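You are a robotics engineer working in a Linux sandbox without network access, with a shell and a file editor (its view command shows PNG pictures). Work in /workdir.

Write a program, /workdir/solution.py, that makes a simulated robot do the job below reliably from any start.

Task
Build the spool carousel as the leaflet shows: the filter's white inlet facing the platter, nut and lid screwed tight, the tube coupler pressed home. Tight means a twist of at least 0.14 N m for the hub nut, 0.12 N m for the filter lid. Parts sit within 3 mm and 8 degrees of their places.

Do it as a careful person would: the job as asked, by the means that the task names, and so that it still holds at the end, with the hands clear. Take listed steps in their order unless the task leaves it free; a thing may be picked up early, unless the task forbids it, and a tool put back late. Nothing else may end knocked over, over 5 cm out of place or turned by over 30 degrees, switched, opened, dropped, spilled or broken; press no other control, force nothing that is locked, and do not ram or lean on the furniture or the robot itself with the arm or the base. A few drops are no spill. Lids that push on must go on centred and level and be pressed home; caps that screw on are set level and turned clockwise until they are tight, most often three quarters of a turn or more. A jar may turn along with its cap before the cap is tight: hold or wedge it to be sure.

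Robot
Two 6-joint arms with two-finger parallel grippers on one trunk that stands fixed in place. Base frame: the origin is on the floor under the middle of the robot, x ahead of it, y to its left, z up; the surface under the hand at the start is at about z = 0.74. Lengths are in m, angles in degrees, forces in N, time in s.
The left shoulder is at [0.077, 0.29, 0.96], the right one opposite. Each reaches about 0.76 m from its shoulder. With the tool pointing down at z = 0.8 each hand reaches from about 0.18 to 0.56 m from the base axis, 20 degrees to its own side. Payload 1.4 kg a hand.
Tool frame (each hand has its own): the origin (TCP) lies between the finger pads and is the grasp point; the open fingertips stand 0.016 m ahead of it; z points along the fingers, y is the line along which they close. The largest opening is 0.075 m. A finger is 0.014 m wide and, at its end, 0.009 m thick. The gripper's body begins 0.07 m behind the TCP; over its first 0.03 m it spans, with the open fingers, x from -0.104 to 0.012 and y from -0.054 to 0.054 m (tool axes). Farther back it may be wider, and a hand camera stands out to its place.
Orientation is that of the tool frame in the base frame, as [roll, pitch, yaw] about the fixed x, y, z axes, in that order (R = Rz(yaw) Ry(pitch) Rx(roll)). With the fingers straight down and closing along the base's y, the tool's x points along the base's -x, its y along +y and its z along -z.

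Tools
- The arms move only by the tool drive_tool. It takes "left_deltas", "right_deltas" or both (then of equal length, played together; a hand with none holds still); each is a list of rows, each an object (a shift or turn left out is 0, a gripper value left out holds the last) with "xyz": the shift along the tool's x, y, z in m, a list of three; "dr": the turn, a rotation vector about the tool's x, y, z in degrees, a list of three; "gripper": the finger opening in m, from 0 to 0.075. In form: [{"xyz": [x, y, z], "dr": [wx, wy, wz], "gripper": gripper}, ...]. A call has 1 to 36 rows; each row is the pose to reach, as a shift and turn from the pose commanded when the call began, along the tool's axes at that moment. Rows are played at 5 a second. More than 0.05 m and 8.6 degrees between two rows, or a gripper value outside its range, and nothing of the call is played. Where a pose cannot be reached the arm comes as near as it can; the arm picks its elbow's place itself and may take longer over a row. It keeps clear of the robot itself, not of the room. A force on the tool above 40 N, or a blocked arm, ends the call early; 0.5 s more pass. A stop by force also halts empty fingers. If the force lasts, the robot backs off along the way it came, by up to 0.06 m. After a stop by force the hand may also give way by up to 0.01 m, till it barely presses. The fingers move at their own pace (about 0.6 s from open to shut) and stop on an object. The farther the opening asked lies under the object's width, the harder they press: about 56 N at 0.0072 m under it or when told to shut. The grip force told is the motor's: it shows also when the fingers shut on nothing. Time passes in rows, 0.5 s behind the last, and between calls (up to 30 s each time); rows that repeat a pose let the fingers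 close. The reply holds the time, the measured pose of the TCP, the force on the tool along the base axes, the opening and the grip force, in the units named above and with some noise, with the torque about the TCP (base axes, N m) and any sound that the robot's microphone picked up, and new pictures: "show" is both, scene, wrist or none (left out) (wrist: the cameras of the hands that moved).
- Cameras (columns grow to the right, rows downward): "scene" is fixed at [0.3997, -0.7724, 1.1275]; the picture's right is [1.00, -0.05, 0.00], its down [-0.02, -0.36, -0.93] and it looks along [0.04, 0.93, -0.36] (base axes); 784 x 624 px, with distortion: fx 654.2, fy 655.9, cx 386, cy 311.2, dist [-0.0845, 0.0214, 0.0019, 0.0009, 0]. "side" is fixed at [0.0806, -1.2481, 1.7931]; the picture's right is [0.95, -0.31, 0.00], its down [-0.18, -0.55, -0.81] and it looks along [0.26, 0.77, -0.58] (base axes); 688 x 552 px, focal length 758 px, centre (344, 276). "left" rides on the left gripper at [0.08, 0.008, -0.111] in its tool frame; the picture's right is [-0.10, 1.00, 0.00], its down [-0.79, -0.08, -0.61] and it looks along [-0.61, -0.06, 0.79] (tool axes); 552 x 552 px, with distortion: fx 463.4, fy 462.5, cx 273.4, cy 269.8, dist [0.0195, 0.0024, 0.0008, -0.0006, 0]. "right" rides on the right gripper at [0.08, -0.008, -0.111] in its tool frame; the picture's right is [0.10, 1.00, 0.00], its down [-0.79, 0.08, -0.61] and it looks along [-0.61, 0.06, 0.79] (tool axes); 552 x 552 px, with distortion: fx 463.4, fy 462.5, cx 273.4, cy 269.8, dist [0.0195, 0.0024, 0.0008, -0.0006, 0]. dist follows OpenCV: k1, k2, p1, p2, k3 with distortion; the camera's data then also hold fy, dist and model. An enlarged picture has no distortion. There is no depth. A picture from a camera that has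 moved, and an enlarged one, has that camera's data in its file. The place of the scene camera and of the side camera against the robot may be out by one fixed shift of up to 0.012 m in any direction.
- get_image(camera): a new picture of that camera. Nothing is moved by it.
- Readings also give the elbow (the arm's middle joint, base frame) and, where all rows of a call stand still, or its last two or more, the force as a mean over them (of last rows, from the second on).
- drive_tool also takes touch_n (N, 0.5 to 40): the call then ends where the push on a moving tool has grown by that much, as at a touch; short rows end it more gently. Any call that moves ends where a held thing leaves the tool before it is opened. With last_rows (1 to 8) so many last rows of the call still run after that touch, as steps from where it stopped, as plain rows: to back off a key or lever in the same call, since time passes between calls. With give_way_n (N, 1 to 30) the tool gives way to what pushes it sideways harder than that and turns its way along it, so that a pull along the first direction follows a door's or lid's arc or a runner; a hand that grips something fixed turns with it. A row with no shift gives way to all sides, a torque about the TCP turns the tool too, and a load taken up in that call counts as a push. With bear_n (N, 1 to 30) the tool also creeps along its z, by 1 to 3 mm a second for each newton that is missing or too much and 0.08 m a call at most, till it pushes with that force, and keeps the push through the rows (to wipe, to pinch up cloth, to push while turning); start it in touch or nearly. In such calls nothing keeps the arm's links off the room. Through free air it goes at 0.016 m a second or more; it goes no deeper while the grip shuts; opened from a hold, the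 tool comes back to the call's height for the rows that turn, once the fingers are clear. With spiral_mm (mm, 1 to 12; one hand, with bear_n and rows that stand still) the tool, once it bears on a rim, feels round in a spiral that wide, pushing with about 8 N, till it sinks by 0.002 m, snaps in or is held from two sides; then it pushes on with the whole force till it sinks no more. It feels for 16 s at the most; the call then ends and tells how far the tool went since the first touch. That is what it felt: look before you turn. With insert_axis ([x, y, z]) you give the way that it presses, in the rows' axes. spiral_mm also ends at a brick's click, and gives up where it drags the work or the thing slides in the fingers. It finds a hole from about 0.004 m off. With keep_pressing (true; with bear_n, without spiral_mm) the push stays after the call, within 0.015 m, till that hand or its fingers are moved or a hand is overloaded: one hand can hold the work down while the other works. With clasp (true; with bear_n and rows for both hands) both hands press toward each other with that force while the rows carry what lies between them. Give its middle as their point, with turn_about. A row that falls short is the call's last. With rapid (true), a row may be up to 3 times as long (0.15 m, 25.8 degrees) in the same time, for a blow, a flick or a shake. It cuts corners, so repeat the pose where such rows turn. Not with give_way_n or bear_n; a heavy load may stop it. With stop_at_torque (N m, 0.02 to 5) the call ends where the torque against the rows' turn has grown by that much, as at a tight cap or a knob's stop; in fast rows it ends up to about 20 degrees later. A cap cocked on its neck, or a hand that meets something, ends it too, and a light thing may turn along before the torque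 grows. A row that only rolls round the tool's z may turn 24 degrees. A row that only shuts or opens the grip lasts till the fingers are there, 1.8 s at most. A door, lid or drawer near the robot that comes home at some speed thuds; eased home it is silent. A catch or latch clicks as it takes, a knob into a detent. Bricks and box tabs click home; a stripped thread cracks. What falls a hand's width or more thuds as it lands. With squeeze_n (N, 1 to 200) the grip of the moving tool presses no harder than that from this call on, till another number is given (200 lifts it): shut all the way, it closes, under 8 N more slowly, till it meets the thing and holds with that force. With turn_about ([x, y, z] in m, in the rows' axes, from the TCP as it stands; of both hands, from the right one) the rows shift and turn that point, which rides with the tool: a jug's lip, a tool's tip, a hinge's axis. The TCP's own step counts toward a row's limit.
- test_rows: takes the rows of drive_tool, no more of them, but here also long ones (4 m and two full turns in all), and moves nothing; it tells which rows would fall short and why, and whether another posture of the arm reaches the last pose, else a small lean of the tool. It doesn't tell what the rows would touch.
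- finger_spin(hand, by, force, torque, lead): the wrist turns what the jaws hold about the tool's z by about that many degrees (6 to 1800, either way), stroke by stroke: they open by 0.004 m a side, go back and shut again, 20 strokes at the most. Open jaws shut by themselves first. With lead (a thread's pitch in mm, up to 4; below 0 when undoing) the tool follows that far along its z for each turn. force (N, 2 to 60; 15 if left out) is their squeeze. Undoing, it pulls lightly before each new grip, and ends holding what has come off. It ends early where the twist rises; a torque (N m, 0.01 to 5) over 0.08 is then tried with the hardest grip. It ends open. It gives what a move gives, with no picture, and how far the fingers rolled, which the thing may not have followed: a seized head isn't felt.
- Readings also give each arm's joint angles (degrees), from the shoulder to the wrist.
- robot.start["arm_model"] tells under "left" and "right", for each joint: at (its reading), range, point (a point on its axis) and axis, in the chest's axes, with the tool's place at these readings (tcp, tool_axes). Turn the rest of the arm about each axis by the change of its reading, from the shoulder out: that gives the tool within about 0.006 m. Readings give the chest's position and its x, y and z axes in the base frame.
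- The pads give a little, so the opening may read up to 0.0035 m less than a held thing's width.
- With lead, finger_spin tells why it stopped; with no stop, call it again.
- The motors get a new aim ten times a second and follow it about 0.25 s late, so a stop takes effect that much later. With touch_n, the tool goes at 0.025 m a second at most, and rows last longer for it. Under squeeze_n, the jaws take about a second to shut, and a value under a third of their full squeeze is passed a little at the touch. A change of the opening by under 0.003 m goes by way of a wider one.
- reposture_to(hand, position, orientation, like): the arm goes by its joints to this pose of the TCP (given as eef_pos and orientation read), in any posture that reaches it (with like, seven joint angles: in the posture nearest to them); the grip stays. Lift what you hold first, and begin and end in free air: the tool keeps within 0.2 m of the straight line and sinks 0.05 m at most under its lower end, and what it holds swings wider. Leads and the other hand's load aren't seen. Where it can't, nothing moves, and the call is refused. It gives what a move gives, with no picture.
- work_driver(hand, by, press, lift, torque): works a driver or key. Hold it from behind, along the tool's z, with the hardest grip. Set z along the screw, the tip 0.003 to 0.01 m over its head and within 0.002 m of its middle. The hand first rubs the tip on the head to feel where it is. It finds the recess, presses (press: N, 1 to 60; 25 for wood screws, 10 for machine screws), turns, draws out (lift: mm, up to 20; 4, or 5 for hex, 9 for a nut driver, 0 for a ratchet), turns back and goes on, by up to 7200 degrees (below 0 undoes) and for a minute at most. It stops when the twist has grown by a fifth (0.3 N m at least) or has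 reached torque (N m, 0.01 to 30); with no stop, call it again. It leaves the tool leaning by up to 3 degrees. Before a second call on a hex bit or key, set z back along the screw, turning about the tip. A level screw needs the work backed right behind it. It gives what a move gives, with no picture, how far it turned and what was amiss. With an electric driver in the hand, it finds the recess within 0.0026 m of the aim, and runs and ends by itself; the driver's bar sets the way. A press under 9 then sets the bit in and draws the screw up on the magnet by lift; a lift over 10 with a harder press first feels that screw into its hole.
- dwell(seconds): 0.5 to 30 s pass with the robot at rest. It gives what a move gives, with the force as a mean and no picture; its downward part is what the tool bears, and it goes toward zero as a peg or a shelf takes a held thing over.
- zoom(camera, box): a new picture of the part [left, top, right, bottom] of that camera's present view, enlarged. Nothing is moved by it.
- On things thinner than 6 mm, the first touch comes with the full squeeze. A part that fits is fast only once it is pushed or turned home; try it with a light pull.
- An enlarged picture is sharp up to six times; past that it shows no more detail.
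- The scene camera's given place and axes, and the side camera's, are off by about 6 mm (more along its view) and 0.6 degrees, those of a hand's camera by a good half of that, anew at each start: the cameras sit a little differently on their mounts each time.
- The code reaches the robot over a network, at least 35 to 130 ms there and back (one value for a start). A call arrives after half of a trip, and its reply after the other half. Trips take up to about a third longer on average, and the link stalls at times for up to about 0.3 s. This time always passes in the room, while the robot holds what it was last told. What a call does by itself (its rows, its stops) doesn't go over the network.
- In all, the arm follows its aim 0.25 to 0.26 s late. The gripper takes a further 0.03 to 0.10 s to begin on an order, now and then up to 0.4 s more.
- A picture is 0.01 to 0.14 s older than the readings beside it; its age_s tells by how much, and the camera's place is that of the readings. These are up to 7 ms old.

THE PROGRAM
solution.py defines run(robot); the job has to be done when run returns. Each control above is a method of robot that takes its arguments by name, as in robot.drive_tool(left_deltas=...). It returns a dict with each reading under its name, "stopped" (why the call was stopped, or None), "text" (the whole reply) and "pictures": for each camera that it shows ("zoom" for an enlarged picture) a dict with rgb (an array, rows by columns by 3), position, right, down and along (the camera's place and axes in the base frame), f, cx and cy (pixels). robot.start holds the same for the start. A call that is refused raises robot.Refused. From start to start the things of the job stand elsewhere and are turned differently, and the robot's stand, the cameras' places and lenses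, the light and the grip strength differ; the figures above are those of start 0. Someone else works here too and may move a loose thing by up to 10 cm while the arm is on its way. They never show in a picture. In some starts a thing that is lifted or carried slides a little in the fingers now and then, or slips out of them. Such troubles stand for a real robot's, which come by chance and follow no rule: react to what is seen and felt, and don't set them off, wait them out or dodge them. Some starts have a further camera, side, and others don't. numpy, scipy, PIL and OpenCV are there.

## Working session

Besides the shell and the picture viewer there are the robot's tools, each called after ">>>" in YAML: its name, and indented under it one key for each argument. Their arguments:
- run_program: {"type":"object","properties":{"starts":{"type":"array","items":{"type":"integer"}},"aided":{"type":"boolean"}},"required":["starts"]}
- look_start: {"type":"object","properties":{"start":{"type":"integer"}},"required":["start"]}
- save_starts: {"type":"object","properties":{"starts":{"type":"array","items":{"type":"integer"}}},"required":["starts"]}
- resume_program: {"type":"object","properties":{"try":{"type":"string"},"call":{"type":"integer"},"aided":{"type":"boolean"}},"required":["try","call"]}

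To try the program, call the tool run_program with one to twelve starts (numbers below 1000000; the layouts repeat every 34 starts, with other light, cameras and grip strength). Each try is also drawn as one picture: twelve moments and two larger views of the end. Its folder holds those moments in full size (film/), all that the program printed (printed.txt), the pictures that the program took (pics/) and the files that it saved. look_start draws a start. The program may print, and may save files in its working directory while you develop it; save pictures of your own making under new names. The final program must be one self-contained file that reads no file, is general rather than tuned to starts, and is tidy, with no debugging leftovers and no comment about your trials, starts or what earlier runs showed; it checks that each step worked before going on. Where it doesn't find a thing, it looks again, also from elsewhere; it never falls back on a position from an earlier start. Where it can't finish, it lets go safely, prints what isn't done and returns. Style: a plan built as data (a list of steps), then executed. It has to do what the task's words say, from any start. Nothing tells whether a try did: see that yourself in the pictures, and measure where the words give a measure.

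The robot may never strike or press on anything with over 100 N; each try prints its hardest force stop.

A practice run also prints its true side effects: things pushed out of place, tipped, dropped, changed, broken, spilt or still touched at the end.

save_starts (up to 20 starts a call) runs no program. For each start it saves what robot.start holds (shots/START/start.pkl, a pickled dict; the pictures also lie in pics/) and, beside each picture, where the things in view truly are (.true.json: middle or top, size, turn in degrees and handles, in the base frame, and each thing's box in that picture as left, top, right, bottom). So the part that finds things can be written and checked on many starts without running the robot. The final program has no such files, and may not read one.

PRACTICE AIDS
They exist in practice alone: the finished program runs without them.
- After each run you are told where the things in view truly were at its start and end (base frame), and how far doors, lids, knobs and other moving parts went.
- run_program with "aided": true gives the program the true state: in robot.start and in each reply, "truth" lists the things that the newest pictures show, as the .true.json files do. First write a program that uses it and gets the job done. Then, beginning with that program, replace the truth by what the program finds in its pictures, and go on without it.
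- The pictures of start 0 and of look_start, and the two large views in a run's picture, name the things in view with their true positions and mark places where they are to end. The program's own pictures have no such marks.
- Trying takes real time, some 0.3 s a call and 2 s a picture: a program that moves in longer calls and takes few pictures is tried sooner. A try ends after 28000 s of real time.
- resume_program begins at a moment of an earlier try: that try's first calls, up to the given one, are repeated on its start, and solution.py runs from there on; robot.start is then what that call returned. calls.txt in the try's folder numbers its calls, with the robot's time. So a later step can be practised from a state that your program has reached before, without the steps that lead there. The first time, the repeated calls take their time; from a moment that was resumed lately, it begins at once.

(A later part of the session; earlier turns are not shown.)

```bash
cd /workdir; cat src/a_geometry.py src/b_solids.py src/c_parts.py
```

```text
"""Builds the spool carousel with two soft arms that are guided by their hand cameras.

The arms first calibrate themselves on the carousel's base plate and survey the table. Then the
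steps of PLAN are carried out in order: each part is found, picked up, measured in the fingers,
lined up with its place, put there and checked in a fresh picture.

Lengths are in metres and angles in radians unless a name or a docstring says otherwise.
"""
from collections import Counter
from contextlib import suppress
from dataclasses import dataclass, replace
from itertools import combinations, product

import cv2
import numpy as np
from scipy.optimize import least_squares
from scipy.spatial import ConvexHull
from scipy.spatial.transform import Rotation

MM = 1e-3
DEG = np.pi / 180
TABLE = 0.74
UP = np.array([0.0, 0.0, 1.0])


class Trouble(Exception):
    """Something did not go as it should; the step may be tried again."""


# ---------------------------------------------------------------------------------------------
# Poses
# ---------------------------------------------------------------------------------------------

def rot(vector):
    """Rotation matrix of a rotation vector."""
    return cv2.Rodrigues(np.array(vector, float))[0]


def rotvec(R):
    return Rotation.from_matrix(R[:3, :3]).as_rotvec()


def pose(R=None, p=(0, 0, 0)):
    T = np.eye(4)
    if R is not None:
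        T[:3, :3] = R
    T[:3, 3] = p
    return T


def inv(T):
    return pose(T[:3, :3].T, -T[:3, :3].T @ T[:3, 3])


def apply(T, points):
    return np.asarray(points, float) @ T[:3, :3].T + T[:3, 3]


def unit(v):
    return v / (np.sqrt(np.einsum('...i,...i', v, v))[..., None] + 1e-12)


def spin(angle):
    return pose(rot(UP * angle))


def shifted(T, shift):
    return pose(T[:3, :3], T[:3, 3] + shift)


def raised(T, height):
    return shifted(T, UP * height)


def nudged(T, step):
    """T shifted by step[:3] and turned about its own origin by step[3:], both along outer axes."""
    return pose(rot(step[3:]) @ T[:3, :3], T[:3, 3] + step[:3])


def difference(T, origin):
    """The step that nudges `origin` into T."""
    return np.r_[T[:3, 3] - origin[:3, 3], rotvec(T[:3, :3] @ origin[:3, :3].T)]


def heading(T):
    return np.arctan2(T[1, 0] - T[0, 1], T[0, 0] + T[1, 1])


def on_table(T):
    """A pose laid flat on the table."""
    return pose(p=[*T[:2, 3], TABLE]) @ spin(heading(T))


def bearing(vector):
    return np.arctan2(vector[1], vector[0])


def wrap(angle, period=2 * np.pi):
    return (angle + period / 2) % period - period / 2


def angle_between(a, b):
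    return np.arccos(np.clip(unit(a) @ unit(b), -1, 1))


def swing(a, b):
    """The smallest rotation that turns direction a into direction b."""
    return rot(unit(np.cross(a, b)) * angle_between(a, b))


def apart(A, B):
    """Distance between two poses, seen from above."""
    return np.linalg.norm(A[:2, 3] - B[:2, 3])


def tool_pose(point, yaw, pitch):
    """Fingers down, closing level; a positive pitch points them towards `yaw`, away from the camera."""
    return pose(rot(UP * yaw) @ rot([0, -pitch, 0]) @ np.diag([-1.0, 1.0, -1.0]), point)


# ---------------------------------------------------------------------------------------------
# Kinematics
# ---------------------------------------------------------------------------------------------

LIMITS = np.array([[-148, 173], [-88, 118], [2, 175], [-88, 88], [2, 178], [-118, 118]]) * DEG


class Chain:
    """The six joints of one arm; `side` is 1 for the left arm and -1 for the right one.

    `stand` and `hand` are the steps by which the shoulder and the hand sit off their nominal places.
    """

    def __init__(self, side, stand=(0.0,) * 6, hand=(0.0,) * 6):
        self.side = side
        self.shoulder = np.array([0.06, 0.3 * side, 0.96])
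        self.stand = nudged(pose(p=self.shoulder), stand) @ pose(p=-self.shoulder)
        self.hand = nudged(np.eye(4), hand)
        self.points = self.shoulder + np.array([
            [0, 0, -0.0409], [0.02, 0, 0], [0.02, 0, 0.264], [-0.04, 0, 0.509],
            [-0.0795, 0, 0.583], [-0.04, -0.0353 * side, 0.583]])
        self.axes = np.array([[0, 0, -side], [0, 1, 0], [0, 1, 0], [0, 1, 0], [-side, 0, 0], [0, 1, 0]], float)
        self.tool = pose([[1, 0, 0], [0, 0, -side], [0, side, 0]], self.shoulder + [0.004, -0.1663 * side, 0.583])

    def frames(self, q):
        """The tool's pose, and a point and the direction of each joint's axis."""
        T, points, axes = self.stand, [], []
        for point, axis, angle in zip(self.points, self.axes, q):
            points.append(apply(T, point))
            axes.append(T[:3, :3] @ axis)
            R = rot(axis * angle)
            T = T @ pose(R, point - R @ point)
        return T @ self.tool @ self.hand, np.array(points), np.array(axes)

    def forward(self, q):
        return self.frames(q)[0]

    def jacobian(self, q, point):
        _, points, axes = self.frames(q)
        return np.r_[np.cross(axes, point - points).T, axes.T]

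    def gravity(self, q):
        """Rough torque of the arm's own weight on each joint."""
        T, points, axes = self.frames(q)
        centres = np.array([points[0], (points[1] + points[2]) / 2, (points[2] + points[3]) / 2,
                            points[4], points[5], apply(T, [-0.044, 0, -0.08])])
        weights = np.outer([0, 1.4, 1.0, 0.45, 0.35, 0.7], -9.81 * UP)
        return np.array([axes[j] @ np.cross(centres[j:] - points[j], weights[j:]).sum(0) for j in range(6)])

    def inverse(self, T):
        """Joint angles for one tool pose or for an array of them; NaN where it is out of reach."""
        T = inv(self.stand) @ T @ inv(self.hand)
        R = T[..., :3, :3]
        wrist = T[..., :3, 3] - R @ [0.044, 0, 0.1663] - self.shoulder
        azimuth = np.arctan2(wrist[..., 1], wrist[..., 0])
        c, s = np.cos(azimuth)[..., None], np.sin(azimuth)[..., None]
        out, across, up = c * R[..., 0, :] + s * R[..., 1, :], c * R[..., 1, :] - s * R[..., 0, :], R[..., 2, :]
        q5 = np.arccos(np.clip(-self.side * across[..., 2], -1, 1))
        slope = np.arctan2(out[..., 2], up[..., 2])
        u = np.hypot(wrist[..., 0], wrist[..., 1]) - 0.02 - 0.074 * np.sin(slope)
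        w = wrist[..., 2] - 0.074 * np.cos(slope)
        upper, fore, crank = 0.264, np.hypot(0.06, 0.245), np.arctan2(0.06, 0.245)
        cosine = (u * u + w * w - upper ** 2 - fore ** 2) / (2 * upper * fore)
        bend = np.arccos(np.where(abs(cosine) <= 1, cosine, np.nan))
        q2 = np.arctan2(u, w) - np.arctan2(fore * np.sin(bend), upper + fore * np.cos(bend))
        x_out = np.cos(slope) * out[..., 0] - np.sin(slope) * up[..., 0]
        x_up = np.sin(slope) * out[..., 0] + np.cos(slope) * up[..., 0]
        q6 = np.arctan2(-self.side * np.sin(q5) * across[..., 0] - np.cos(q5) * x_up, x_out)
        return np.stack([-self.side * azimuth, q2, bend + crank, wrap(slope - q2 - bend - crank), q5, q6], -1)

    @staticmethod
    def room(q):
        """How far the joints are from their limits and from a straight elbow."""
        margin = np.minimum(q - LIMITS[:, 0], LIMITS[:, 1] - q).min(-1)
        return np.nan_to_num(np.minimum(margin, q[..., 2] - 24 * DEG), nan=-1.0)


# ---------------------------------------------------------------------------------------------
# Solids. They are given in mm. Each tells its edges as seen from an eye (points, directions and
# weights), a sample of its surface, and which rays it blocks.
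# ---------------------------------------------------------------------------------------------

def seen_edges(points, tangents, normals_a, normals_b, eye):
    """Keeps the edges that face the eye; outlines count in full, creases the less the flatter."""
    front_a, front_b = (((eye - points) * n).sum(1) > 0 for n in (normals_a, normals_b))
    crease = np.where((normals_a * normals_b).sum(1) < 0.4, 0.4, 0.0)
    weights = np.where(front_a != front_b, 1.0, crease * front_a)
    keep = weights > 0
    return points[keep], tangents[keep], weights[keep]


def polar(radius, angle, height):
    return np.stack(np.broadcast_arrays(radius * np.cos(angle), radius * np.sin(angle), height), -1)


class Turned:
    """A body of revolution. Its (radius, height) profile runs out along the bottom and back on top."""

    GRID, STATIONS = 0.1 * MM, np.linspace(0.02, 0.98, 24)

    def __init__(self, colour, profile, frame=None, lobes=(0, 0.0)):
        self.colour, self.frame = colour, np.eye(4) if frame is None else frame
        self.profile = np.array(profile, float) * MM
        self.lobes, self.notch = lobes[0], lobes[1] * MM
        self.steps = np.roll(self.profile, -1, 0) - self.profile
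        self.normals = unit(self.steps[:, ::-1] * [1, -1])
        self.radius, self.low, self.high = self.profile[:, 0].max(), self.profile[:, 1].min(), self.profile[:, 1].max()
        cells = np.round((self.profile - [0, self.low]) / self.GRID).astype(np.int32)
        section = cv2.fillPoly(np.zeros(cells.max(0)[::-1] + 3, np.uint8), [cells + [0, 1]], 1)
        self.section = cv2.erode(section, np.ones((3, 3), np.uint8)) > 0
        self.rims = [np.vstack(c) for c in zip(*(self.rim(i) for i, p in enumerate(self.profile) if p[0] > 0))]

    def cut(self, radius, angle):
        """How deep the notches between the lobes go."""
        return (radius > self.radius - 2 * MM) * self.notch * (1 - abs(np.cos(self.lobes * angle / 2)))

    def rim(self, i):
        radius, height = self.profile[i]
        count = 4 * self.lobes if self.cut(radius, 0.1) else int(np.clip(radius / MM * 4, 16, 90))
        angle = (np.arange(count) + 0.5) * 2 * np.pi / count
        points, ahead = (polar(radius - self.cut(radius, a), a, height) for a in (angle, angle + 1e-3))
        facing = np.arctan2(*(ahead - points).T[1::-1]) - np.pi / 2
        return (points, unit(ahead - points), *(polar(n[0], facing, n[1]) for n in self.normals[[i - 1, i]]))

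    def edges(self, eye):
        found = [seen_edges(*self.rims, eye)]
        for start, step, normal in zip(self.profile, self.steps, self.normals):
            if normal[0] > 0.5 and step[1] > 2.5 * MM and not self.lobes:
                touch = (start[0] + step[0] * (eye[2] - start[1]) / step[1]) / (np.hypot(*eye[:2]) + 1e-9)
                count = int(np.clip(step[1] / (1.5 * MM), 3, 16))
                radius, height = (start + np.outer((np.arange(count) + 0.5) / count, step)).T
                for side in (-1, 1) if abs(touch) < 1 else ():
                    points = polar(radius, np.arctan2(eye[1], eye[0]) + side * np.arccos(touch), height)
                    found.append((points, np.tile(unit(points[1] - points[0]), (count, 1)), np.ones(count)))
        return [np.concatenate(c) for c in zip(*found)]

    def surface(self, count, rng):
        areas = np.linalg.norm(self.steps, axis=1) * (self.profile[:, 0] + self.steps[:, 0] / 2) * 2 * np.pi
        i, angle = rng.choice(len(areas), count, p=areas / areas.sum()), rng.uniform(0, 2 * np.pi, count)
        radius, height = (self.profile[i] + self.steps[i] * rng.uniform(0.15, 0.85, (count, 1))).T
        return (polar(radius - self.cut(radius, angle), angle, height),
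                polar(self.normals[i, 0], angle, self.normals[i, 1]), areas.sum())

    def corners(self):
        return self.rims[0]

    def blocks(self, starts, eye):
        rays = unit(eye - starts) + 1e-9
        slab = np.sort(([self.low, self.high] - starts[:, 2:]) / rays[:, 2:], 1)
        flat = (rays[:, :2] ** 2).sum(1)
        middle = -(starts[:, :2] * rays[:, :2]).sum(1) / flat
        half = np.sqrt(np.maximum(middle ** 2 - ((starts[:, :2] ** 2).sum(1) - self.radius ** 2) / flat, 0))
        enter = np.maximum(np.maximum(slab[:, 0], middle - half), 0.5 * MM)
        leave = np.minimum(slab[:, 1], middle + half)
        hit = leave > enter
        along = enter[hit, None] + (leave - enter)[hit, None] * self.STATIONS
        x, y, z = starts[hit].T[..., None] + along * rays[hit].T[..., None]
        radius = np.sqrt(x * x + y * y)
        radius += self.cut(radius, np.arctan2(y, x)) if self.lobes else 0
        column = np.minimum(np.round(radius / self.GRID).astype(int), self.section.shape[1] - 1)
        hit[hit] = self.section[np.round((z - self.low) / self.GRID).astype(int) + 1, column].any(1)
        return hit


class Ball(Turned):
    """A sphere that rests on its origin."""

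    def __init__(self, colour, radius):
        angle = np.linspace(0, np.pi, 13)
        super().__init__(colour, np.c_[radius * np.sin(angle).round(6), radius * (1 - np.cos(angle))])

    def edges(self, eye):
        sight = eye - UP * self.radius
        near = self.radius / np.linalg.norm(sight)
        angle, R = np.arange(40) * 2 * np.pi / 40, swing(UP, sight)
        points = polar(np.sqrt(1 - near ** 2), angle, near) @ R.T * self.radius + UP * self.radius
        return points, polar(1.0, angle + np.pi / 2, 0.0) @ R.T, np.ones(40)


class Convex:
    """The convex hull of some points."""

    def __init__(self, colour, points, frame=None):
        self.colour, self.frame = colour, np.eye(4) if frame is None else frame
        self.points = np.array(points, float) * MM
        hull = ConvexHull(self.points)
        self.faces, self.normals = self.points[hull.simplices], hull.equations[:, :3]
        self.planes = np.unique(hull.equations.round(6), axis=0)
        found = []
        for i, k in np.ndindex(hull.neighbors.shape):
            j = hull.neighbors[i, k]
            a, b = np.delete(self.faces[i], k, 0)
            length = np.linalg.norm(b - a)
            if i < j and self.normals[i] @ self.normals[j] < 0.9999 and length > 2.5 * MM:
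                count = int(min(2.4 * np.sqrt(length / MM), 30))
                found.append([a + np.outer((np.arange(count) + 1) / (count + 1), b - a)]
                             + [np.tile(v, (count, 1)) for v in (unit(b - a), self.normals[i], self.normals[j])])
        self.rims = [np.vstack(c) for c in zip(*found)]

    def edges(self, eye):
        return seen_edges(*self.rims, eye)

    def surface(self, count, rng):
        a, b, c = self.faces.transpose(1, 0, 2)
        areas = np.linalg.norm(np.cross(b - a, c - a), axis=1) / 2
        i = rng.choice(len(areas), count, p=areas / areas.sum())
        return (self.faces[i] * rng.dirichlet([2, 2, 2], count)[..., None]).sum(1), self.normals[i], areas.sum()

    def corners(self):
        return self.points

    def blocks(self, starts, eye):
        rate = unit(eye - starts) @ self.planes[:, :3].T + 1e-12
        cross = -(starts @ self.planes[:, :3].T + self.planes[:, 3] + 0.1 * MM) / rate
        return np.where(rate < 0, cross, 0.5 * MM).max(1) < np.where(rate > 0, cross, np.inf).min(1)


def tube(colour, inner, outer, low, high, frame=None):
    return Turned(colour, [(inner, low), (outer, low), (outer, high), (inner, high)], frame)


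def disc(colour, inner, outer, height, chamfer, lobes=(0, 0.0)):
    rim = [(outer - chamfer, 0), (outer, chamfer), (outer, height - chamfer), (outer - chamfer, height)]
    return Turned(colour, [(inner, 0), *rim, (inner, height)], lobes=lobes)


def block(colour, xs, ys, zs, frame=None):
    return Convex(colour, [(x, y, z) for x in xs for y in ys for z in zs], frame)


def plate(colour, xs, ys, zs, chamfer):
    levels = ((zs[0], chamfer), (zs[0] + chamfer, 0), (zs[1] - chamfer, 0), (zs[1], chamfer))
    return Convex(colour, [(x - np.sign(x) * inset, y - np.sign(y) * inset, z) for x in xs for y in ys for z, inset in levels])


def prism(colour, sides, levels):
    """A regular prism; `levels` lists (half width across the flats, height)."""
    angle = (np.arange(sides) + 0.5) * 2 * np.pi / sides
    return Convex(colour, np.vstack([polar(w / np.cos(np.pi / sides), angle, float(z)) for w, z in levels]))


class Shape:
    """Several solids in one frame.

    `period` is the turn about z after which it looks the same (0: any); `turns` sample a period that repeats.
    """

    def __init__(self, solids, period=0.0):
        self.solids, self.period = solids, period
        rng = np.random.default_rng(0)
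        samples = [s.surface(400, rng) for s in solids]
        self.area = sum(area for _, _, area in samples)
        kept = [(apply(s.frame, p[:n]), normals[:n] @ s.frame[:3, :3].T, np.full(n, s.colour))
                for s, (p, normals, area) in zip(solids, samples) for n in [int(400 * area / self.area)]]
        self.dots, self.normals, self.colours = (np.concatenate(c) for c in zip(*kept))
        self.palette = frozenset(s.colour for s in solids)
        corners = [apply(s.frame, s.corners()) for s in solids]
        self.corners, self.inverses = np.vstack(corners), [inv(s.frame) for s in solids]
        self.centres = np.array([(c.min(0) + c.max(0)) / 2 for c in corners])
        self.sizes = np.array([np.linalg.norm(c - m, axis=1).max() + 0.1 * MM for c, m in zip(corners, self.centres)])
        self.radius, self.height = np.hypot(*self.corners.T[:2]).max(), self.corners[:, 2].max()
        self.middle, self.size = UP * self.height / 2, np.hypot(self.radius, self.height / 2)
        count = max(int(period * self.radius / (3 * MM)) | 1, 5) if 0 < period < np.pi else 1
        self.turns = (np.arange(count) - count // 2) * period / count

    def blocks(self, points, eye):
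        rays, centres = unit(points - eye), self.centres - eye
        near = (centres ** 2).sum(1)[:, None] - (centres @ rays.T) ** 2 < self.sizes[:, None] ** 2
        hit = np.zeros(len(points), bool)
        for i in np.flatnonzero(near.any(1)):
            test, into = near[i] & ~hit, self.inverses[i]
            hit[test] = self.solids[i].blocks(apply(into, points[test]), apply(into, eye))
        return hit

    def edges(self, eye):
        found = []
        for solid, into in zip(self.solids, self.inverses):
            points, tangents, weights = solid.edges(apply(into, eye))
            found.append((apply(solid.frame, points), tangents @ solid.frame[:3, :3].T, weights))
        points, tangents, weights = (np.concatenate(c) for c in zip(*found))
        free = ~self.blocks(points, eye)
        return points[free], tangents[free], weights[free]

    def skin(self, eye):
        """The surface samples that the eye sees, and their colours; steel has none of its own."""
        facing = ((unit(eye - self.dots) * self.normals).sum(1) > 0.2) & (self.colours != 'steel')
        seen = facing & ~self.blocks(self.dots, eye)
        return self.dots[seen], self.colours[seen]


# ---------------------------------------------------------------------------------------------
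# The kit. Each part has its origin in the middle of its underside; the base has it under the axle.
# ---------------------------------------------------------------------------------------------

def at(x=0.0, y=0.0, z=0.0, turn=0.0):
    """A pose given in mm and degrees."""
    return pose(rot(UP * turn * DEG), np.array([x, y, z]) * MM)


def make_base():
    wall = [(x, side * x, z) for x, z in ((6.2, 6), (10.2, 6), (10.2, 26), (7.2, 26), (6.2, 25)) for side in (-1, 1)]
    return Shape([plate('dark', (-71.9, 139.9), (-71.9, 71.9), (1.8, 6), 0.8), tube('steel', 36, 48, 6, 6.05),
                  Turned('steel', [(0, 6), (3.87, 6), (3.87, 65.6), (2.9, 67), (0, 67)])]
                 + [Convex('orange', wall, at(120, turn=a)) for a in range(0, 360, 90)], 2 * np.pi)


def make_cage():
    solids = [tube('yellow', 4.4, 12, 0, 17.2)]
    for turn in range(0, 360, 60):
        pocket = at(turn=turn) @ at(42)
        solids += [tube('yellow', 9.95, 13.5, 0, 6.1, pocket), block('yellow', (11, 29.5), (-3, 3), (0, 4.5), at(turn=turn)),
                   block('yellow', (12.5, 29.5), (-3, 3), (0, 4.5), pocket @ at(turn=120))]
    return Shape(solids, 60 * DEG)


def make_housing():
    cup = [(0, 14.6), (15.4, 14.6), (16, 15.2), (16, 32.2), (13.45, 32.2), (13.45, 37.8), (10.55, 37.8), (10.55, 18), (0, 18)]
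    inlet = [(0, 15.5), (4, 15.5), (4, 21.2), (4.9, 24.2), (0, 24.2)]
    return Shape([prism('orange', 4, [(10.2, 0), (10.2, 14.6)]), Turned('orange', cup),
                  Turned('pale', inlet, pose(rot([0, -np.pi / 2, 0]), UP * 24.3 * MM))], 2 * np.pi)


def make_tray():
    pin = [(0, 6), (6.5, 6), (6.5, 16), (3.5, 16), (3.5, 21), (0, 21)]
    return Shape([block('pale', (-140, 140), (-50, 50), (2, 6)), block('pale', (-10, 10), (-10, 10), (6, 18), at(0, 27.5)),
                  tube('pale', 3.2, 6.8, 6, 15, at(55, 27.5))]
                 + [Turned('pale', pin, at(x, 27.5)) for x in (-115, -60)]
                 + [tube('pale', 6.5, 9.5, 6, 9, at(x, -27.3)) for x in range(-115, 116, 46)], 2 * np.pi)


def make_leaflet():
    """The leaning sheet, known by the teal disc in its lower corner."""
    sheet = pose(rot([0, -61.7 * DEG, 0]), np.array([-21.7, 0, 3.4]) * MM)
    return Shape([block('pale', (0, 297), (-85, 334), (-3, 0), sheet), block('dark', (11, 79.7), (-65.3, 34.9), (0, 0.05), sheet),
                  tube('teal', 12, 29.5, 0.05, 0.1, sheet @ at(45.8))], 2 * np.pi)


SHAPES = {
    'base': make_base(), 'cage': make_cage(), 'housing': make_housing(), 'tray': make_tray(), 'leaflet': make_leaflet(),
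    'ball': Shape([Ball('steel', 9.5)]),
    'platter': Shape([disc('teal', 4.6, 65, 4, 0.8), tube('dark', 52, 60, 4, 4.3),
                      Turned('teal', [(4.6, 4), (17, 4), (17, 25.3), (16.3, 26), (11.4, 26), (11.4, 19), (4.6, 19)])]),
    'adapter': Shape([Turned('pale', [(17.45, 0), (25.75, 0), (25.75, 11.7), (21.65, 21.8), (17.45, 21.8)])]),
    'bearing': Shape([disc('steel', 4.05, 11, 7, 0.55), tube('red', 6, 9.42, 7, 7.03)]),
    'washer': Shape([disc('yellow', 4.6, 9.95, 2, 0.45)]),
    'nut': Shape([disc('green', 4.4, 14.2, 12, 0.3, lobes=(10, 1.75))], 36 * DEG),
    'post': Shape([prism('blue', 4, [(5, 0), (6.03, 1), (6.03, 79), (5, 80)])], 90 * DEG),
    'felt': Shape([disc('pink', 0, 10, 19.2, 0.95)]),
    'lid': Shape([disc('dark', 3.2, 17.6, 12.7, 0.45, lobes=(18, 0.88))], 20 * DEG),
    'coupler': Shape([Turned('yellow', [(0, 0), (2, 0), (2.95, 1.2), (2.95, 6), (0, 6)]), prism('yellow', 6, [(6, 6), (6, 17)]),
                      tube('blue', 0, 5.03, 17, 20), tube('pale', 0, 2, 20, 46)], 60 * DEG),
}
TRAY_SEATS = {'bearing': at(-115, 27.5, 16), 'washer': at(-60, 27.5, 16), 'post': at(0, 27.5, 6)}


def lying(radius, roll=0.0):
    """The pose of a part that has fallen on its side."""
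    return at(z=radius) @ pose(rot([0, np.pi / 2, 0])) @ at(turn=roll)


@dataclass(frozen=True)
class Spot:
    """How a grey part shows from above: a disc, at some height, that is brighter (sign 1) or darker than a ring."""
    height: float
    disc: float
    ring: float
    sign: int
    least: float


@dataclass(frozen=True)
class Kind:
    """How to find and hold a part.

    cue: the colour or the Spot that gives it away; rests: the poses in which it may lie;
    width, tips and slack: where the fingers take it, as its width, their ends' height and how much higher these may be, in mm;
    sides: the yaws, in degrees, from which the hand may take it.
    """
    cue: object
    rests: tuple = (at(),)
    width: float = 0.0
    tips: float = 0.0
    slack: float = 4.0
    sides: tuple = tuple(range(0, 360, 10))

    @property
    def opening(self):
        """How far the fingers are open, in m, as they come down on it."""
        return (self.width + 11) * MM


KINDS = {
    'leaflet': Kind('teal'),
    'platter': Kind('teal', width=34, tips=10),
    'cage': Kind('yellow', width=24, tips=8),
    'post': Kind('blue', (at(z=6), lying(6)), width=12, tips=58, sides=(0, 90, 180, 270)),
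    'bearing': Kind('red', (at(z=16), at()), width=22, tips=2.5, slack=2),
    'washer': Kind('yellow', (at(z=16), at()), width=20, tips=-4, slack=3),
    'tray': Kind('pale'),
    'housing': Kind('orange', (at(), lying(16, 90), lying(16, 0), lying(16, -90)), width=32, tips=16,
                    sides=tuple(yaw % 360 for side in (0, 180) for yaw in range(side - 40, side + 41, 10))),
    'nut': Kind('green', width=27.5, tips=3),
    'felt': Kind('pink', (at(), lying(10)), width=20, tips=10),
    'coupler': Kind('blue', (at(), lying(6)), width=12, tips=9.5, sides=tuple(range(30, 360, 60))),
    'adapter': Kind(Spot(22, 13, 19.5, -1, 10), width=51.5, tips=3),
    'lid': Kind(Spot(8, 14, 27, -1, 20), width=35, tips=3),
    'ball': Kind(Spot(13, 2.5, 8, 1, 12), width=19, tips=4.5, slack=3),
}
```

```bash
cd /workdir; cat src/d_vision.py; cat dev/an32.py
```

```text
# ---------------------------------------------------------------------------------------------
# Pictures
# ---------------------------------------------------------------------------------------------

GREY = 170
HUES = {'red': (350, 372), 'orange': (12, 33), 'yellow': (33, 62), 'green': (85, 145),
        'teal': (150, 190), 'blue': (198, 238), 'pink': (315, 350)}


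def hidden(points, eye, models):
    """Which points are hidden from an eye by any of some (shape, pose) pairs."""
    hit = np.zeros(len(points), bool)
    for shape, T in models:
        if not hit.all():
            hit[~hit] = shape.blocks((points[~hit] - T[:3, 3]) @ T[:3, :3], (eye - T[:3, 3]) @ T[:3, :3])
    return hit


class View:
    """A picture, its lens, the camera's pose, and the (shape, pose) pairs that hide things in it."""

    def __init__(self, picture, place=None, blockers=(), white=(1, 1, 1)):
        self.rgb, self.blockers = np.asarray(picture['rgb']), list(blockers)
        self.focus = np.array([picture['f'], picture.get('fy', picture['f'])], float)
        self.centre = np.array([picture['cx'], picture['cy']], float)
        self.matrix = np.r_[np.c_[np.diag(self.focus), self.centre], [UP]]
        self.lens = np.array(picture.get('dist', np.zeros(5)), float)
        u, _, v = np.linalg.svd(np.array([picture['right'], picture['down'], picture['along']]).T)
        self.told = pose(u @ v, picture['position'])
        self.place = self.told if place is None else place
        self.image = 22 * np.sqrt(cv2.GaussianBlur((self.rgb / np.array(white)).astype(np.float32), (0, 0), 0.6))
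        self.size = np.array(self.rgb.shape[1::-1])
        self.enlarged, self.masks, self.fields = not self.lens.any(), {}, {}

    @property
    def balanced(self):
        return np.square(self.image / 22)

    @property
    def eye(self):
        return self.place[:3, 3]

    def project(self, points):
        local = (points - self.eye) @ self.place[:3, :3]
        x, y = (local[..., k] / np.maximum(local[..., 2], 1e-3) for k in (0, 1))
        k1, k2, p1, p2, k3 = self.lens
        r2 = np.minimum(x * x + y * y, 2.0)
        gain = 1 + r2 * (k1 + r2 * (k2 + r2 * k3))
        bent = [x * gain + 2 * p1 * x * y + p2 * (r2 + 2 * x * x), y * gain + p1 * (r2 + 2 * y * y) + 2 * p2 * x * y]
        return np.stack(bent, -1) * self.focus + self.centre

    def ray(self, pixel):
        x, y = cv2.undistortPoints(np.array([[pixel]], float), self.matrix, self.lens)[0, 0]
        return self.place[:3, :3] @ [x, y, 1]

    def on_level(self, pixel, height):
        ray = self.ray(pixel)
        return self.eye + ray * (height - self.eye[2]) / min(ray[2], -1e-3)

    def pixel_size(self, point):
        return max((point - self.eye) @ self.place[:3, 2], 0.01) / self.focus[0]

    def shows(self, points, others=(), border=3):
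        """Which points lie in the picture and are not hidden."""
        pixels = self.project(points)
        seen = ((pixels > border) & (pixels < self.size - 1 - border)).all(1)
        seen[seen] = ~hidden(points[seen], self.eye, self.blockers + list(others))
        return seen

    def mask(self, colour):
        """The pixels of a colour; 'dark' and 'pale' are the greys below and above the table's."""
        if not self.masks:
            hue, saturation, value = cv2.split(cv2.cvtColor(self.balanced, cv2.COLOR_RGB2HSV))
            grey = (saturation < 0.36) | (value < 30)
            level = max(np.percentile(value[grey], 75), 0.7 * GREY) if grey.any() else GREY
            coloured = (saturation > 0.3) & (value > 30)
            self.masks = {name: ((hue - low) % 360 < high - low) & coloured for name, (low, high) in HUES.items()}
            self.masks.update(dark=(grey & (value < 0.62 * level)), pale=grey & (value > 0.4 * level), steel=grey,
                              table=grey & (value > 0.62 * level), vivid=(saturation > 0.5) & (value > 70), black=value < 45)
        return self.masks[colour]

    def allowed(self, palette):
        """Where a thing of some colours may have an edge: beside one of them, or in deep shadow. It is 1 there, else 0."""
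        if not self.enlarged:
            return np.ones(self.size[::-1], np.float32)
        if palette not in self.fields:
            own, black, vivid = (cv2.dilate(np.any([self.mask(c) for c in colours], 0).astype(np.float32), np.ones((7, 7)))
                                 for colours in (palette, ['black'], ['vivid']))
            self.fields[palette] = np.maximum(own, black - vivid)
        return self.fields[palette]

    def share(self, colour, points, others=()):
        """The share of those points that the picture shows which have some colour."""
        u, v = self.project(points[self.shows(points, others)]).round().astype(int).T
        return self.mask(colour)[v, u].sum() / (len(u) + 1)

    def sample(self, image, pixels):
        pixels = pixels.astype(np.float32)
        return cv2.remap(image, pixels[..., 0], pixels[..., 1], cv2.INTER_LINEAR, borderMode=cv2.BORDER_REPLICATE)

    def slopes(self, shrink, palette):
        """The direction of the edge at each pixel of the shrunken picture, as a vector with twice its angle."""
        if (shrink, palette) not in self.fields:
            blur, faint = (0.6, 8) if self.enlarged else (0.8, 25)
            small, allowed = (cv2.resize(image, None, fx=1 / shrink, fy=1 / shrink, interpolation=cv2.INTER_AREA)
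                              for image in (self.image, self.allowed(palette)))
            dx, dy = (cv2.Sobel(cv2.GaussianBlur(small, (0, 0), blur), -1, *d) / 8 for d in ((1, 0), (0, 1)))
            turned = np.stack([(dx * dx - dy * dy).mean(2), (2 * dx * dy).mean(2)])
            self.fields[shrink, palette] = np.pad(allowed * turned / (np.hypot(*turned) + faint), ((0, 0), (40, 42), (40, 42)))
        return self.fields[shrink, palette]

    def steps(self, pixels, normals, reach, palette):
        """Offsets and strengths of the three sharpest steps along each normal that a thing of some colours may make."""
        along = np.arange(-reach - 1, reach + 1.01, 0.5)
        line = pixels[:, None] + normals[:, None] * along[:, None]
        aside = normals[:, None, ::-1] * [1.5, -1.5]
        profile = sum(self.sample(self.image, line + k * aside) for k in (-1, 0, 1)) / 3
        slope = np.linalg.norm(profile[:, 2:] - profile[:, :-2], axis=2) / 3 ** 0.5
        before, here, after = slope[:, :-2], slope[:, 1:-1], slope[:, 2:]
        peaks = np.where((here > before) & (here >= after), here, 0) * self.sample(self.allowed(palette), line[:, 2:-2])
        offsets = along[2:-2] + 0.25 * (before - after) / np.minimum(before - 2 * here + after, -1e-6)
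        best = np.argsort(-peaks, 1)[:, :3]
        return np.take_along_axis(offsets, best, 1), np.take_along_axis(peaks, best, 1)


def outline(view, shape, T, others=()):
    """The visible edges of a shape, in its own frame."""
    points, tangents, weights = shape.edges(apply(inv(T), view.eye))
    seen = view.shows(apply(T, points), others)
    return points[seen], tangents[seen], weights[seen]


def edge_pixels(view, T, points, tangents):
    pixels = view.project(apply(T, points))
    return pixels, unit(view.project(apply(T, points + 1e-4 * tangents)) - pixels)[:, ::-1] * [1, -1]


def colour_share(view, shape, T, others=()):
    """The share of a shape's visible surface that has the right colour in the picture."""
    dots, colours = shape.skin(apply(inv(T), view.eye))
    dots = apply(T, dots)
    seen = view.shows(dots, others)
    (u, v), colours = view.project(dots[seen]).round().astype(int).T, colours[seen]
    return sum(view.mask(c)[v, u][colours == c].sum() for c in set(colours)) / (len(u) + 1)


def slides(view, shape, T, reach, others=(), count=1):
    """Slides a shape level by up to `reach`. Gives the (pose, score) of the places where its edges fit best."""
    points, tangents, weights = outline(view, shape, T, others)
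    if len(points) < 12:
        return [(T, 0.0)]
    middle = apply(T, shape.middle)
    size = view.pixel_size(middle)
    cell = max(reach / 25, 0.3 * MM) if view.enlarged else max(reach / 14, 0.5 * MM)
    shrink = int(max(1, round(min(cell, shape.radius / 8) / size)))
    span = int(np.clip(reach / size / shrink, 2, 40))
    slopes = view.slopes(shrink, shape.palette if view.enlarged else None)
    every = 1 + len(points) // 200
    pixels, normals = edge_pixels(view, T, points[::every], tangents[::every])
    cells = ((pixels + 0.5) / shrink).astype(int) + 40 - span
    windows = np.lib.stride_tricks.sliding_window_view(slopes, (2 * span + 1,) * 2, (1, 2))[:, cells[:, 1], cells[:, 0]]
    doubled = np.stack([normals[:, 0] ** 2 - normals[:, 1] ** 2, 2 * normals.prod(1)]) * weights[::every]
    scores = np.einsum('cn,cnij->ij', doubled, windows) / (weights[::every].sum() + 6)
    peaks, found = np.argwhere(scores == cv2.dilate(scores, np.ones((3, 3), np.uint8))), []
    for row, column in peaks[np.argsort(-scores[tuple(peaks.T)])[:count]]:
        ray = view.ray(view.project(middle) + (np.array([column, row]) - span) * shrink)
        level = ray[2] < -0.3 * np.linalg.norm(ray)
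        depth = (middle[2] - view.eye[2]) / ray[2] if level else size * view.focus[0]
        found.append((shifted(T, view.eye + ray * depth - middle), scores[row, column]))
    return found


def slide(view, shape, T, reach, others=()):
    return slides(view, shape, T, reach, others)[0]


@dataclass
class Fit:
    """A pose found in pictures, with the information behind it and the share of its edges that were found."""
    pose: np.ndarray
    info: np.ndarray
    share: float
    seen: float


def fit_edges(views, shape, T, spread, start=2 * MM, others=(), prior=None):
    """Fits a shape's edges to pictures. `spread` is how far the pose may lie from `prior` (T if left out)."""
    prior = T if prior is None else prior
    stiffness = np.diag(1.0 / np.square(spread)) if np.ndim(spread) == 1 else np.linalg.inv(spread)
    for turn, scale in enumerate((1, 0.7, 0.5, 0.35, 0.2, 0.1, 0.05, 0, 0)):
        if turn % 3 == 0:
            outlines = [outline(view, shape, T, others) for view in views]
        info, pull, found, seen = np.zeros((6, 6)), np.zeros(6), 0.0, 0.0
        for view, (points, tangents, weights) in zip(views, outlines):
            if len(points) < 6:
                continue
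            size = view.pixel_size(apply(T, shape.middle))
            width = max(start * scale / size, 0.9, 0.2 * MM / size)
            pixels, normals = edge_pixels(view, T, points, tangents)
            offsets, strengths = view.steps(pixels, normals, np.ceil(2 * width), shape.palette)
            merit = np.where(strengths > 2, np.minimum(strengths, 15), 0) * np.exp(-0.5 * (offsets / width) ** 2)
            best = np.arange(len(points)), merit.argmax(1)
            miss, trust = offsets[best], np.clip((strengths[best] - 2) / 5, 0, 1)
            world = apply(T, points)
            local = apply(inv(view.place), world)
            across = np.c_[normals, -(normals * local[:, :2]).sum(1) / local[:, 2]] * view.focus[0] / local[:, 2:]
            across = across @ view.place[:3, :3].T
            J = np.c_[across, np.cross(world - T[:3, 3], across)]
            weight = weights * trust / (1 + (miss / (0.45 * width)) ** 2) ** 2 * min(1, 50 / weights.sum())
            weight = weight / (0.35 * width) ** 2
            info += J.T @ (J * weight[:, None])
            pull += J.T @ (weight * miss)
            found += (weights * trust * (abs(miss) < 0.8 * width)).sum()
            seen += weights.sum()
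        T = nudged(T, np.linalg.solve(info + stiffness, pull + stiffness @ difference(prior, T)))
    return Fit(T, info, found / (seen + 1e-9), seen)


def best_fit(view, shape, tried, spread, others=(), prior=None):
    """Fits a shape from the most promising of some (pose, score) pairs, and then from the best at other places."""
    fits, starts = [], []
    for T, _ in sorted(tried, key=lambda pair: -pair[1]):
        if len(starts) < 3 or min(np.linalg.norm(T[:3, 3] - start[:3, 3]) for start in starts) > 2 * MM:
            starts.append(T)
            fits.append(fit_edges([view], shape, T, spread, 1.5 * MM, others, prior))
        if fits[-1].share > 0.88 or len(fits) == 9:
            break
    return max(fits, key=lambda fit: fit.share)
from lib import *
import lib,types
lib.log=lambda *a:None
I=[];last=None
for run in sys.argv[2:]:
  for e,v in shots(run,'^'+sys.argv[1]):
    if e['n']==last: continue
    last=e['n'];h=Handler.__new__(Handler);part=Thing(e['kind'],e['T']);out=''
    h.things=[part]+[Thing(next(k for k,s in SHAPES.items() if s is a),b) for a,b in e['others']]
    w=unit((part.middle-v.eye)*[1,1,0])
    for d in(-6,0,6):
        part.pose=shifted(e['T'],w*d*MM);f=h.measure(None,part,reach=.01,view=v)
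        out+=' | %.2f %s'%(f.share,step_text(f.pose,e['T'])[:16]) if f else ' | none'
    print(run[4:],e['n'],e['text'],out)
```

```bash
cd /workdir; cat src/e_arm.py src/f_calibration.py
```

```text
# ---------------------------------------------------------------------------------------------
# The hand and the arm
# ---------------------------------------------------------------------------------------------

WIDE_OPEN = 0.075
FINGERTIPS = np.array([[0.006, 0, 0.016], [-0.006, 0, 0.016]])
SHELF = Shape([block('dark', (-100, 161), (-445, 445), (810, 863))])


class Hand:
    """The gripper at some opening: the outline of its fingers, and what it hides from its camera."""

    OUTLINES = ([(6.04, 2.62, 16), (6.12, 7.34, -11.05), (6.33, 20.92, -44)],
                [(5.5, 0, 16), (-4.86, 0, 16), (-17.55, 0.05, 2.18), (-47.5, 2.08, -31)])
    PIECES = ([(x, y, z) for xs, ys, z in (((-5.5, 6.5), (-0.5, 3.6), 17), ((-31, 6.7), (-0.5, 8.2), -11))
               for x in xs for y in ys],
              [(x, y, z) for xs, ys, z in (((-31, 6.7), (-0.5, 8.2), -10), ((-100, 7), (2, 31), -62))
               for x in xs for y in ys])
    BODY = block('dark', (-110, 13), (-80, 80), (-120, -56))
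    middle, palette = np.zeros(3), ('dark',)

    def __init__(self, opening):
        self.half = opening / 2 / MM
        fingers = [Convex('dark', finger) for piece in self.PIECES for finger in self.pair(piece)]
        self.blocks = Shape([self.BODY] + fingers).blocks

    def pair(self, points):
        return [(np.array(points) + [0, self.half, 0]) * [1, side, 1] for side in (-1, 1)]

    def edges(self, eye):
        lines = [(a * MM, b * MM) for o in self.OUTLINES for line in self.pair(o) for a, b in zip(line, line[1:])]
        points = np.vstack([a + np.outer(np.linspace(0.15, 0.85, 12), b - a) for a, b in lines])
        return points, np.repeat([unit(b - a) for a, b in lines], 12, 0), np.ones(len(points))


class Friction:
    """Learns how far each joint trails its command: a bias and a dead band, both growing with the load."""

    SCATTER = np.diag([(0.5 * MM) ** 2] * 3 + [(0.17 * DEG) ** 2] * 3)
    DRIFT = np.diag(np.r_[[0.003, 0.01, 0.01, 0.005, 0.003, 0.003], np.zeros(18)] * DEG) ** 2

    def __init__(self):
        self.values = DEG * np.ravel([[0, 0, -0.1, 0.03, 0, 0], [0] * 6, [0.26, 0.3, 0.3, 0.36, 0.38, 0.33], [0, 0.05, 0.06, 0.1, 0.1, 0]])
        self.doubt = np.diag(DEG * np.ravel([[0.03, 0.15, 0.2, 0.1, 0.03, 0.03], [0, 0.02, 0.02, 0.15, 0.15, 0],
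                                             [0.07] * 6, [0, 0.015, 0.02, 0.05, 0.05, 0]])) ** 2

    @staticmethod
    def terms(way, load):
        return np.hstack([np.diag(term) for term in (np.ones(6), load, way, way * abs(load))])

    def lead(self, way, load):
        """What must be added to the commands of joints that go `way` (1 or -1) or are to stand (0)."""
        return self.terms(way, load) @ self.values

    def learn(self, way, load, trail, jacobian):
        moved, terms, spread = way != 0, self.terms(way, load), np.linalg.pinv(jacobian)
        noise = (spread @ self.SCATTER @ spread.T + np.eye(6) * (0.07 * DEG) ** 2)[np.ix_(moved, moved)]
        terms, miss = terms[moved], (trail - terms @ self.values)[moved]
        doubt = self.doubt + self.DRIFT
        surprise = miss @ np.linalg.solve(terms @ doubt @ terms.T + noise, miss)
        gain = doubt @ terms.T @ np.linalg.inv(terms @ doubt @ terms.T + noise * max(surprise / 12, 1))
        self.values, self.doubt = self.values + gain @ miss, doubt - gain @ terms @ doubt


class Arm:
    """One arm. The poses it takes and gives are true ones; its calibration relates them to the motors'."""

    STIFFNESS = np.array([80.0, 80.0, 80.0, 10.0, 10.0, 10.0])
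    NEGLIGIBLE = np.array([0.05, 0.03, 0.03, 0.06, 0.12, 0.3]) * DEG
    # Rows: joint offsets, flex per N m of weight, play, the shoulder's step and the hand's step.
    UNITS = np.array([[DEG] * 6] * 3 + [[MM] * 3 + [DEG] * 3] * 2)
    USUAL = UNITS * [[0] * 6, [0, 0.04, 0.06, 0.45, 0.35, 0], [0.13, 0, 0, 0.02, 0.05, 0.05], [0] * 6, [0] * 6]
    SPREAD = UNITS * [[2.5] * 6, [0.001, 0.04, 0.06, 0.15, 0.15, 0.001], [0.05, 0.02, 0.03, 0.02, 0.03, 0.03],
                      [5, 5, 5, 1, 1, 0.001], [1, 1, 1.5, 0.15, 0.15, 0.1]]

    def __init__(self, robot, name, side):
        self.robot, self.name, self.chain = robot, name, Chain(side)
        self.mount, self.white = np.eye(4), np.ones(3)
        self.friction, self.slack = Friction(), np.zeros(6)
        self.q = None
        self.take(robot.start)
        self.adjust(self.USUAL)
        self.aim = self.chain.forward(self.q)
        self.lens = View(robot.start['pictures'][name])
        self.told_camera = inv(self.aim) @ self.lens.told

    # Readings and calibration

    def take(self, reply):
        self.reply = reply
        turn = Rotation.from_euler('xyz', self.reading('orientation'), degrees=True).as_matrix()
        q = self.chain.inverse(pose(turn, self.reading('eef_pos')))
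        if np.isnan(q).any():
            q = self.reading('joint angles')[[0, 1, 3, 4, 5, 6]] * DEG
        if self.q is not None:
            self.slack = np.clip(self.slack + (q - self.q) / (0.15 * DEG), -1, 1)
        self.q = q
        self.width = float(self.reading('grip_width'))

    def reading(self, name):
        return np.array(self.reply[f'{self.name}_{name}'], float)

    def adjust(self, errors):
        self.errors = errors
        self.offsets, self.flex, self.play = errors[:3]
        self.true = Chain(self.chain.side, *errors[3:])
        self.goal = self.pose

    def deviation(self, q, slack):
        return self.offsets + self.flex * self.chain.gravity(q) - self.play * slack

    @property
    def pose(self):
        return self.true.forward(self.q + self.deviation(self.q, self.slack))

    @property
    def camera(self):
        """The camera's pose in the tool's frame."""
        return self.mount @ self.told_camera

    def motors(self, T):
        """The motor angles that put the tool at a true pose, with the play in the middle."""
        q = self.true.inverse(T)
        if np.isnan(q).any():
            raise Trouble(f'the {self.name} arm cannot reach that far')
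        return q - self.deviation(q - self.offsets, 0)

    def room(self, T):
        q = self.true.inverse(T)
        return np.minimum(Chain.room(q), Chain.room(q - self.offsets))

    # Pictures

    def view(self, picture, q, slack, opening):
        tool = self.true.forward(q + self.deviation(q, slack))
        view = View(picture, blockers=[(Hand(opening), tool), (SHELF, np.eye(4))], white=self.white)
        view.place = tool @ self.mount @ inv(self.chain.forward(q)) @ view.told
        view.tool, view.source = tool, (picture, q, slack, opening)
        return view

    def look(self):
        """A fresh picture from the hand's camera."""
        reply = self.reply
        if self.name not in reply.get('pictures', {}):
            reply = self.robot.get_image(camera=self.name)
        self.reply = dict(self.reply, pictures={})
        return self.view(reply['pictures'][self.name], self.q, self.slack, self.width)

    def zoom(self, point, radius):
        """An enlarged picture of what lies within `radius` of a point."""
        self.lens.place = self.pose @ self.camera
        size = self.lens.size
        half = int(np.clip(radius / self.lens.pixel_size(point), size.min() / 8, size.min() / 2 - 1))
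        u, v = np.clip(self.lens.project(point), half, size - half).astype(int).tolist()
        reply = self.robot.zoom(camera=self.name, box=[u - half, v - half, u + half, v + half])
        return self.view(reply['pictures']['zoom'], self.q, self.slack, self.width)

    # Motion

    def drive(self, qs, grip=None, show=False, grip_row=0, **options):
        """Commands motor angles, one set a row. Long steps are divided, and rows are rounded as the robot rounds them."""
        aims, last = [], self.aim
        for q in qs:
            step = difference(self.chain.forward(q), last)
            count = int(max(np.linalg.norm(step[:3]) / 0.048, np.linalg.norm(step[3:]) / (8.3 * DEG))) + 1
            aims += [nudged(last, step * (k + 1) / count) for k in range(count)]
            last = aims[-1]
        for first in range(0, len(aims), 36):
            batch = aims[first:first + 36]
            deltas = [inv(self.aim) @ aim for aim in batch]
            rows = [{'xyz': d[:3, 3].round(4).tolist(), 'dr': (rotvec(d) / DEG).round(2).tolist()} for d in deltas]
            if grip is not None:
                rows[-grip_row]['gripper'] = float(np.clip(grip, 0, WIDE_OPEN))
            if show and first + 36 >= len(aims):
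                options['show'] = 'wrist'
            self.take(self.robot.drive_tool(**{self.name + '_deltas': rows}, **options))
            self.aim = self.aim @ pose(rot(np.multiply(rows[-1]['dr'], DEG)), rows[-1]['xyz'])
            why = self.reply['stopped'] or next((v for k, v in self.reply.items() if 'out of reach' in k), None)
            if why:
                self.anchor()
                raise Trouble(f'the {self.name} arm was stopped: {why}')

    @property
    def command(self):
        return self.chain.inverse(self.aim)

    def anchor(self):
        """Sets the commanded pose outright, to where the arm is."""
        T = self.chain.forward(self.q)
        angles = Rotation.from_matrix(T[:3, :3]).as_euler('xyz', degrees=True)
        with suppress(self.robot.Refused):
            self.take(self.robot.reposture_to(hand=self.name, position=T[:3, 3].tolist(), orientation=angles.tolist()))
        self.aim, self.goal = T, self.pose

    def pushing(self, q, wrench):
        """What must be added to the motors' commands for the tool to exert a wrench."""
        return self.chain.jacobian(q, self.chain.forward(q)[:3, 3]).T @ wrench / self.STIFFNESS

    def follow(self, path, hold=0, grip=None, show=False, free=True, wrench=None, **options):
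        """Moves through true poses, one a row. In free air it learns how far each joint trails."""
        way, travel, edge, rows = np.zeros(6), np.zeros(6), self.q - self.play * self.slack, []
        for T in path:
            q = self.motors(T)
            change = np.where(abs(q - edge) > self.NEGLIGIBLE, q - edge, 0)
            travel = np.where(change * travel < 0, 0, travel) + change
            way, edge = np.sign(travel), edge + change
            rest = np.where(way == 0, self.q, edge + self.play * way)
            rows.append(rest + self.friction.lead(way, self.chain.gravity(q)) + (0 if wrench is None else self.pushing(q, wrench)))
        self.goal = path[-1]
        self.drive(rows + rows[-1:] * hold, grip, show, **options)
        if free and hold:
            way, jacobian = way * (abs(travel) > 0.35 * DEG), self.chain.jacobian(q, self.aim[:3, 3])
            self.friction.learn(way, self.chain.gravity(q), rows[-1] - self.q, jacobian)

    def glide(self, T, step=0.03, **options):
        """Moves straight to a pose, at most `step` a row, easing in and out."""
        self.follow(straight(self.goal, T, step), **options)

    def error(self, T, point=(0, 0, 0)):
        """How far a point that rides with the tool is from where it would be with the tool at T."""
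        return apply(self.pose, point) - apply(T, point)

    def descend(self, T, tolerance, point):
        """Comes down on a pose; if it misses, it draws back a little and comes down again."""
        self.glide(T, 0.01, hold=1, free=False)
        back, bias = 0.003 * UP - 0.005 * T[:3, 2], np.zeros(3)
        for _ in range(4):
            if np.linalg.norm(self.error(T, point) * [1, 1, 0.5]) > tolerance:
                self.follow([shifted(T, back * t - bias) for t in (1, 1, 0.4, 0)], hold=1, free=False)
                bias = np.clip(bias + 0.5 * self.error(T, point), -2 * MM, 2 * MM)

    def grip(self, opening, **options):
        """Eases the joints, so that the tool stays where it is, and then moves the fingers."""
        self.follow([self.pose], hold=1, grip=opening, free=False, grip_row=1, **options)


def eased(length):
    """Fractions of a way that is `length` rows long at full speed."""
    count = int(np.ceil(length * 1.3 + 0.5 * (length > 0.6))) or 1
    t = np.arange(1, count + 1) / count
    return 0.4 * t + 0.6 * t * t * (3 - 2 * t)


def straight(start, end, step):
    change = difference(end, start)
    length = max(np.linalg.norm(change[:3]) / step, np.linalg.norm(change[3:]) / (8 * DEG))
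    return [nudged(start, change * t) for t in eased(length)]


# ---------------------------------------------------------------------------------------------
# Calibration
# ---------------------------------------------------------------------------------------------

def balance_white(arm, views):
    """Takes the bulk of the pictures, which show mostly the table, for the grey of level GREY."""
    pixels = np.vstack([v.rgb[:v.size[1] // 2:8, ::8].reshape(-1, 3) for v in views]).astype(float)
    pixels = pixels[(pixels.min(1) > 0.6 * np.median(pixels)) & (pixels.max(1) < 250)]
    level = pixels.mean(1, keepdims=True)
    arm.white = np.median(pixels / level, 0) * np.median(level) / GREY


def find_mount(arm, views):
    """Finds how the camera sits on the hand from the outline of the fingers in its pictures."""
    hand = Hand(np.mean([v.source[3] for v in views]))
    frames = [View(v.source[0], arm.told_camera) for v in views]
    hand.radius, best = 0.02, None
    for frame in frames:
        for depth in (-0.008, -0.004, 0, 0.004, 0.008):
            guess = slide(frame, hand, pose(p=arm.told_camera[:3, 2] * depth), 0.012)[0]
            fit = fit_edges([frame], hand, guess, [0.01] * 3 + [0.4 * DEG] * 3, start=2.5 * MM)
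            if best is None or fit.share > best.share:
                best = fit
        if best.share > 0.85:
            break
    fit = fit_edges(frames, hand, best.pose, [0.01] * 3 + [0.3 * DEG] * 3, 1.5 * MM, prior=np.eye(4))
    if fit.share < 0.5:
        raise Trouble(f'the {arm.name} camera does not show the fingers clearly')
    arm.mount = inv(fit.pose)


def lever(arm):
    """Turns a step about one point into the step of a point that lies at `arm` from it."""
    return np.block([[np.eye(3), np.cross(np.eye(3), arm).T], [np.zeros((3, 3)), np.eye(3)]])


def calibrate(arm, sightings, base, freedom):
    """Fits an arm's errors to (view, fit) sightings of the base; `freedom`, up to 1, is how far it may lie from `base`.

    Gives the base's pose and by how many standard deviations each sighting misses it.
    """
    noise = np.diag([(0.3 * MM) ** 2] * 3 + [(0.08 * DEG) ** 2] * 3)
    facts = [(*view.source[1:3], inv(view.tool) @ fit.pose, np.linalg.inv(np.linalg.inv(fit.info + np.eye(6)) + noise))
             for view, fit in sightings]
    scales, x = np.r_[arm.SPREAD.ravel(), np.array([0.1, 0.1, 1e-5, 1e-5, 1e-5, 0.3]) * freedom], np.zeros(36)
    for tolerance in (1e3, 1e3, 30, 10, 5, 3, 3, 3):
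        info, pull, misses = np.eye(36), -x, []
        arm.adjust(arm.USUAL + (x * scales)[:30].reshape(5, 6))
        found = nudged(base, (x * scales)[30:])
        for q, slack, seen, weight in facts:
            angles = q + arm.deviation(q, slack)
            tool = arm.true.forward(angles)
            miss, point = difference(found, tool @ seen), (tool @ seen)[:3, 3]
            joints = arm.true.jacobian(angles, point)
            J = np.hstack([joints, joints * arm.chain.gravity(q), -joints * slack, lever(point - arm.chain.shoulder),
                           lever(point - tool[:3, 3]) @ np.kron(np.eye(2), tool[:3, :3]), -np.eye(6)]) * scales
            misses.append(np.sqrt(miss @ weight @ miss / 6))
            weighted = J.T @ weight / (1 + (misses[-1] / tolerance) ** 2) ** 2
            info, pull = info + weighted @ J, pull + weighted @ miss
        x = x + np.linalg.solve(info, pull)
    return found, np.array(misses)
```

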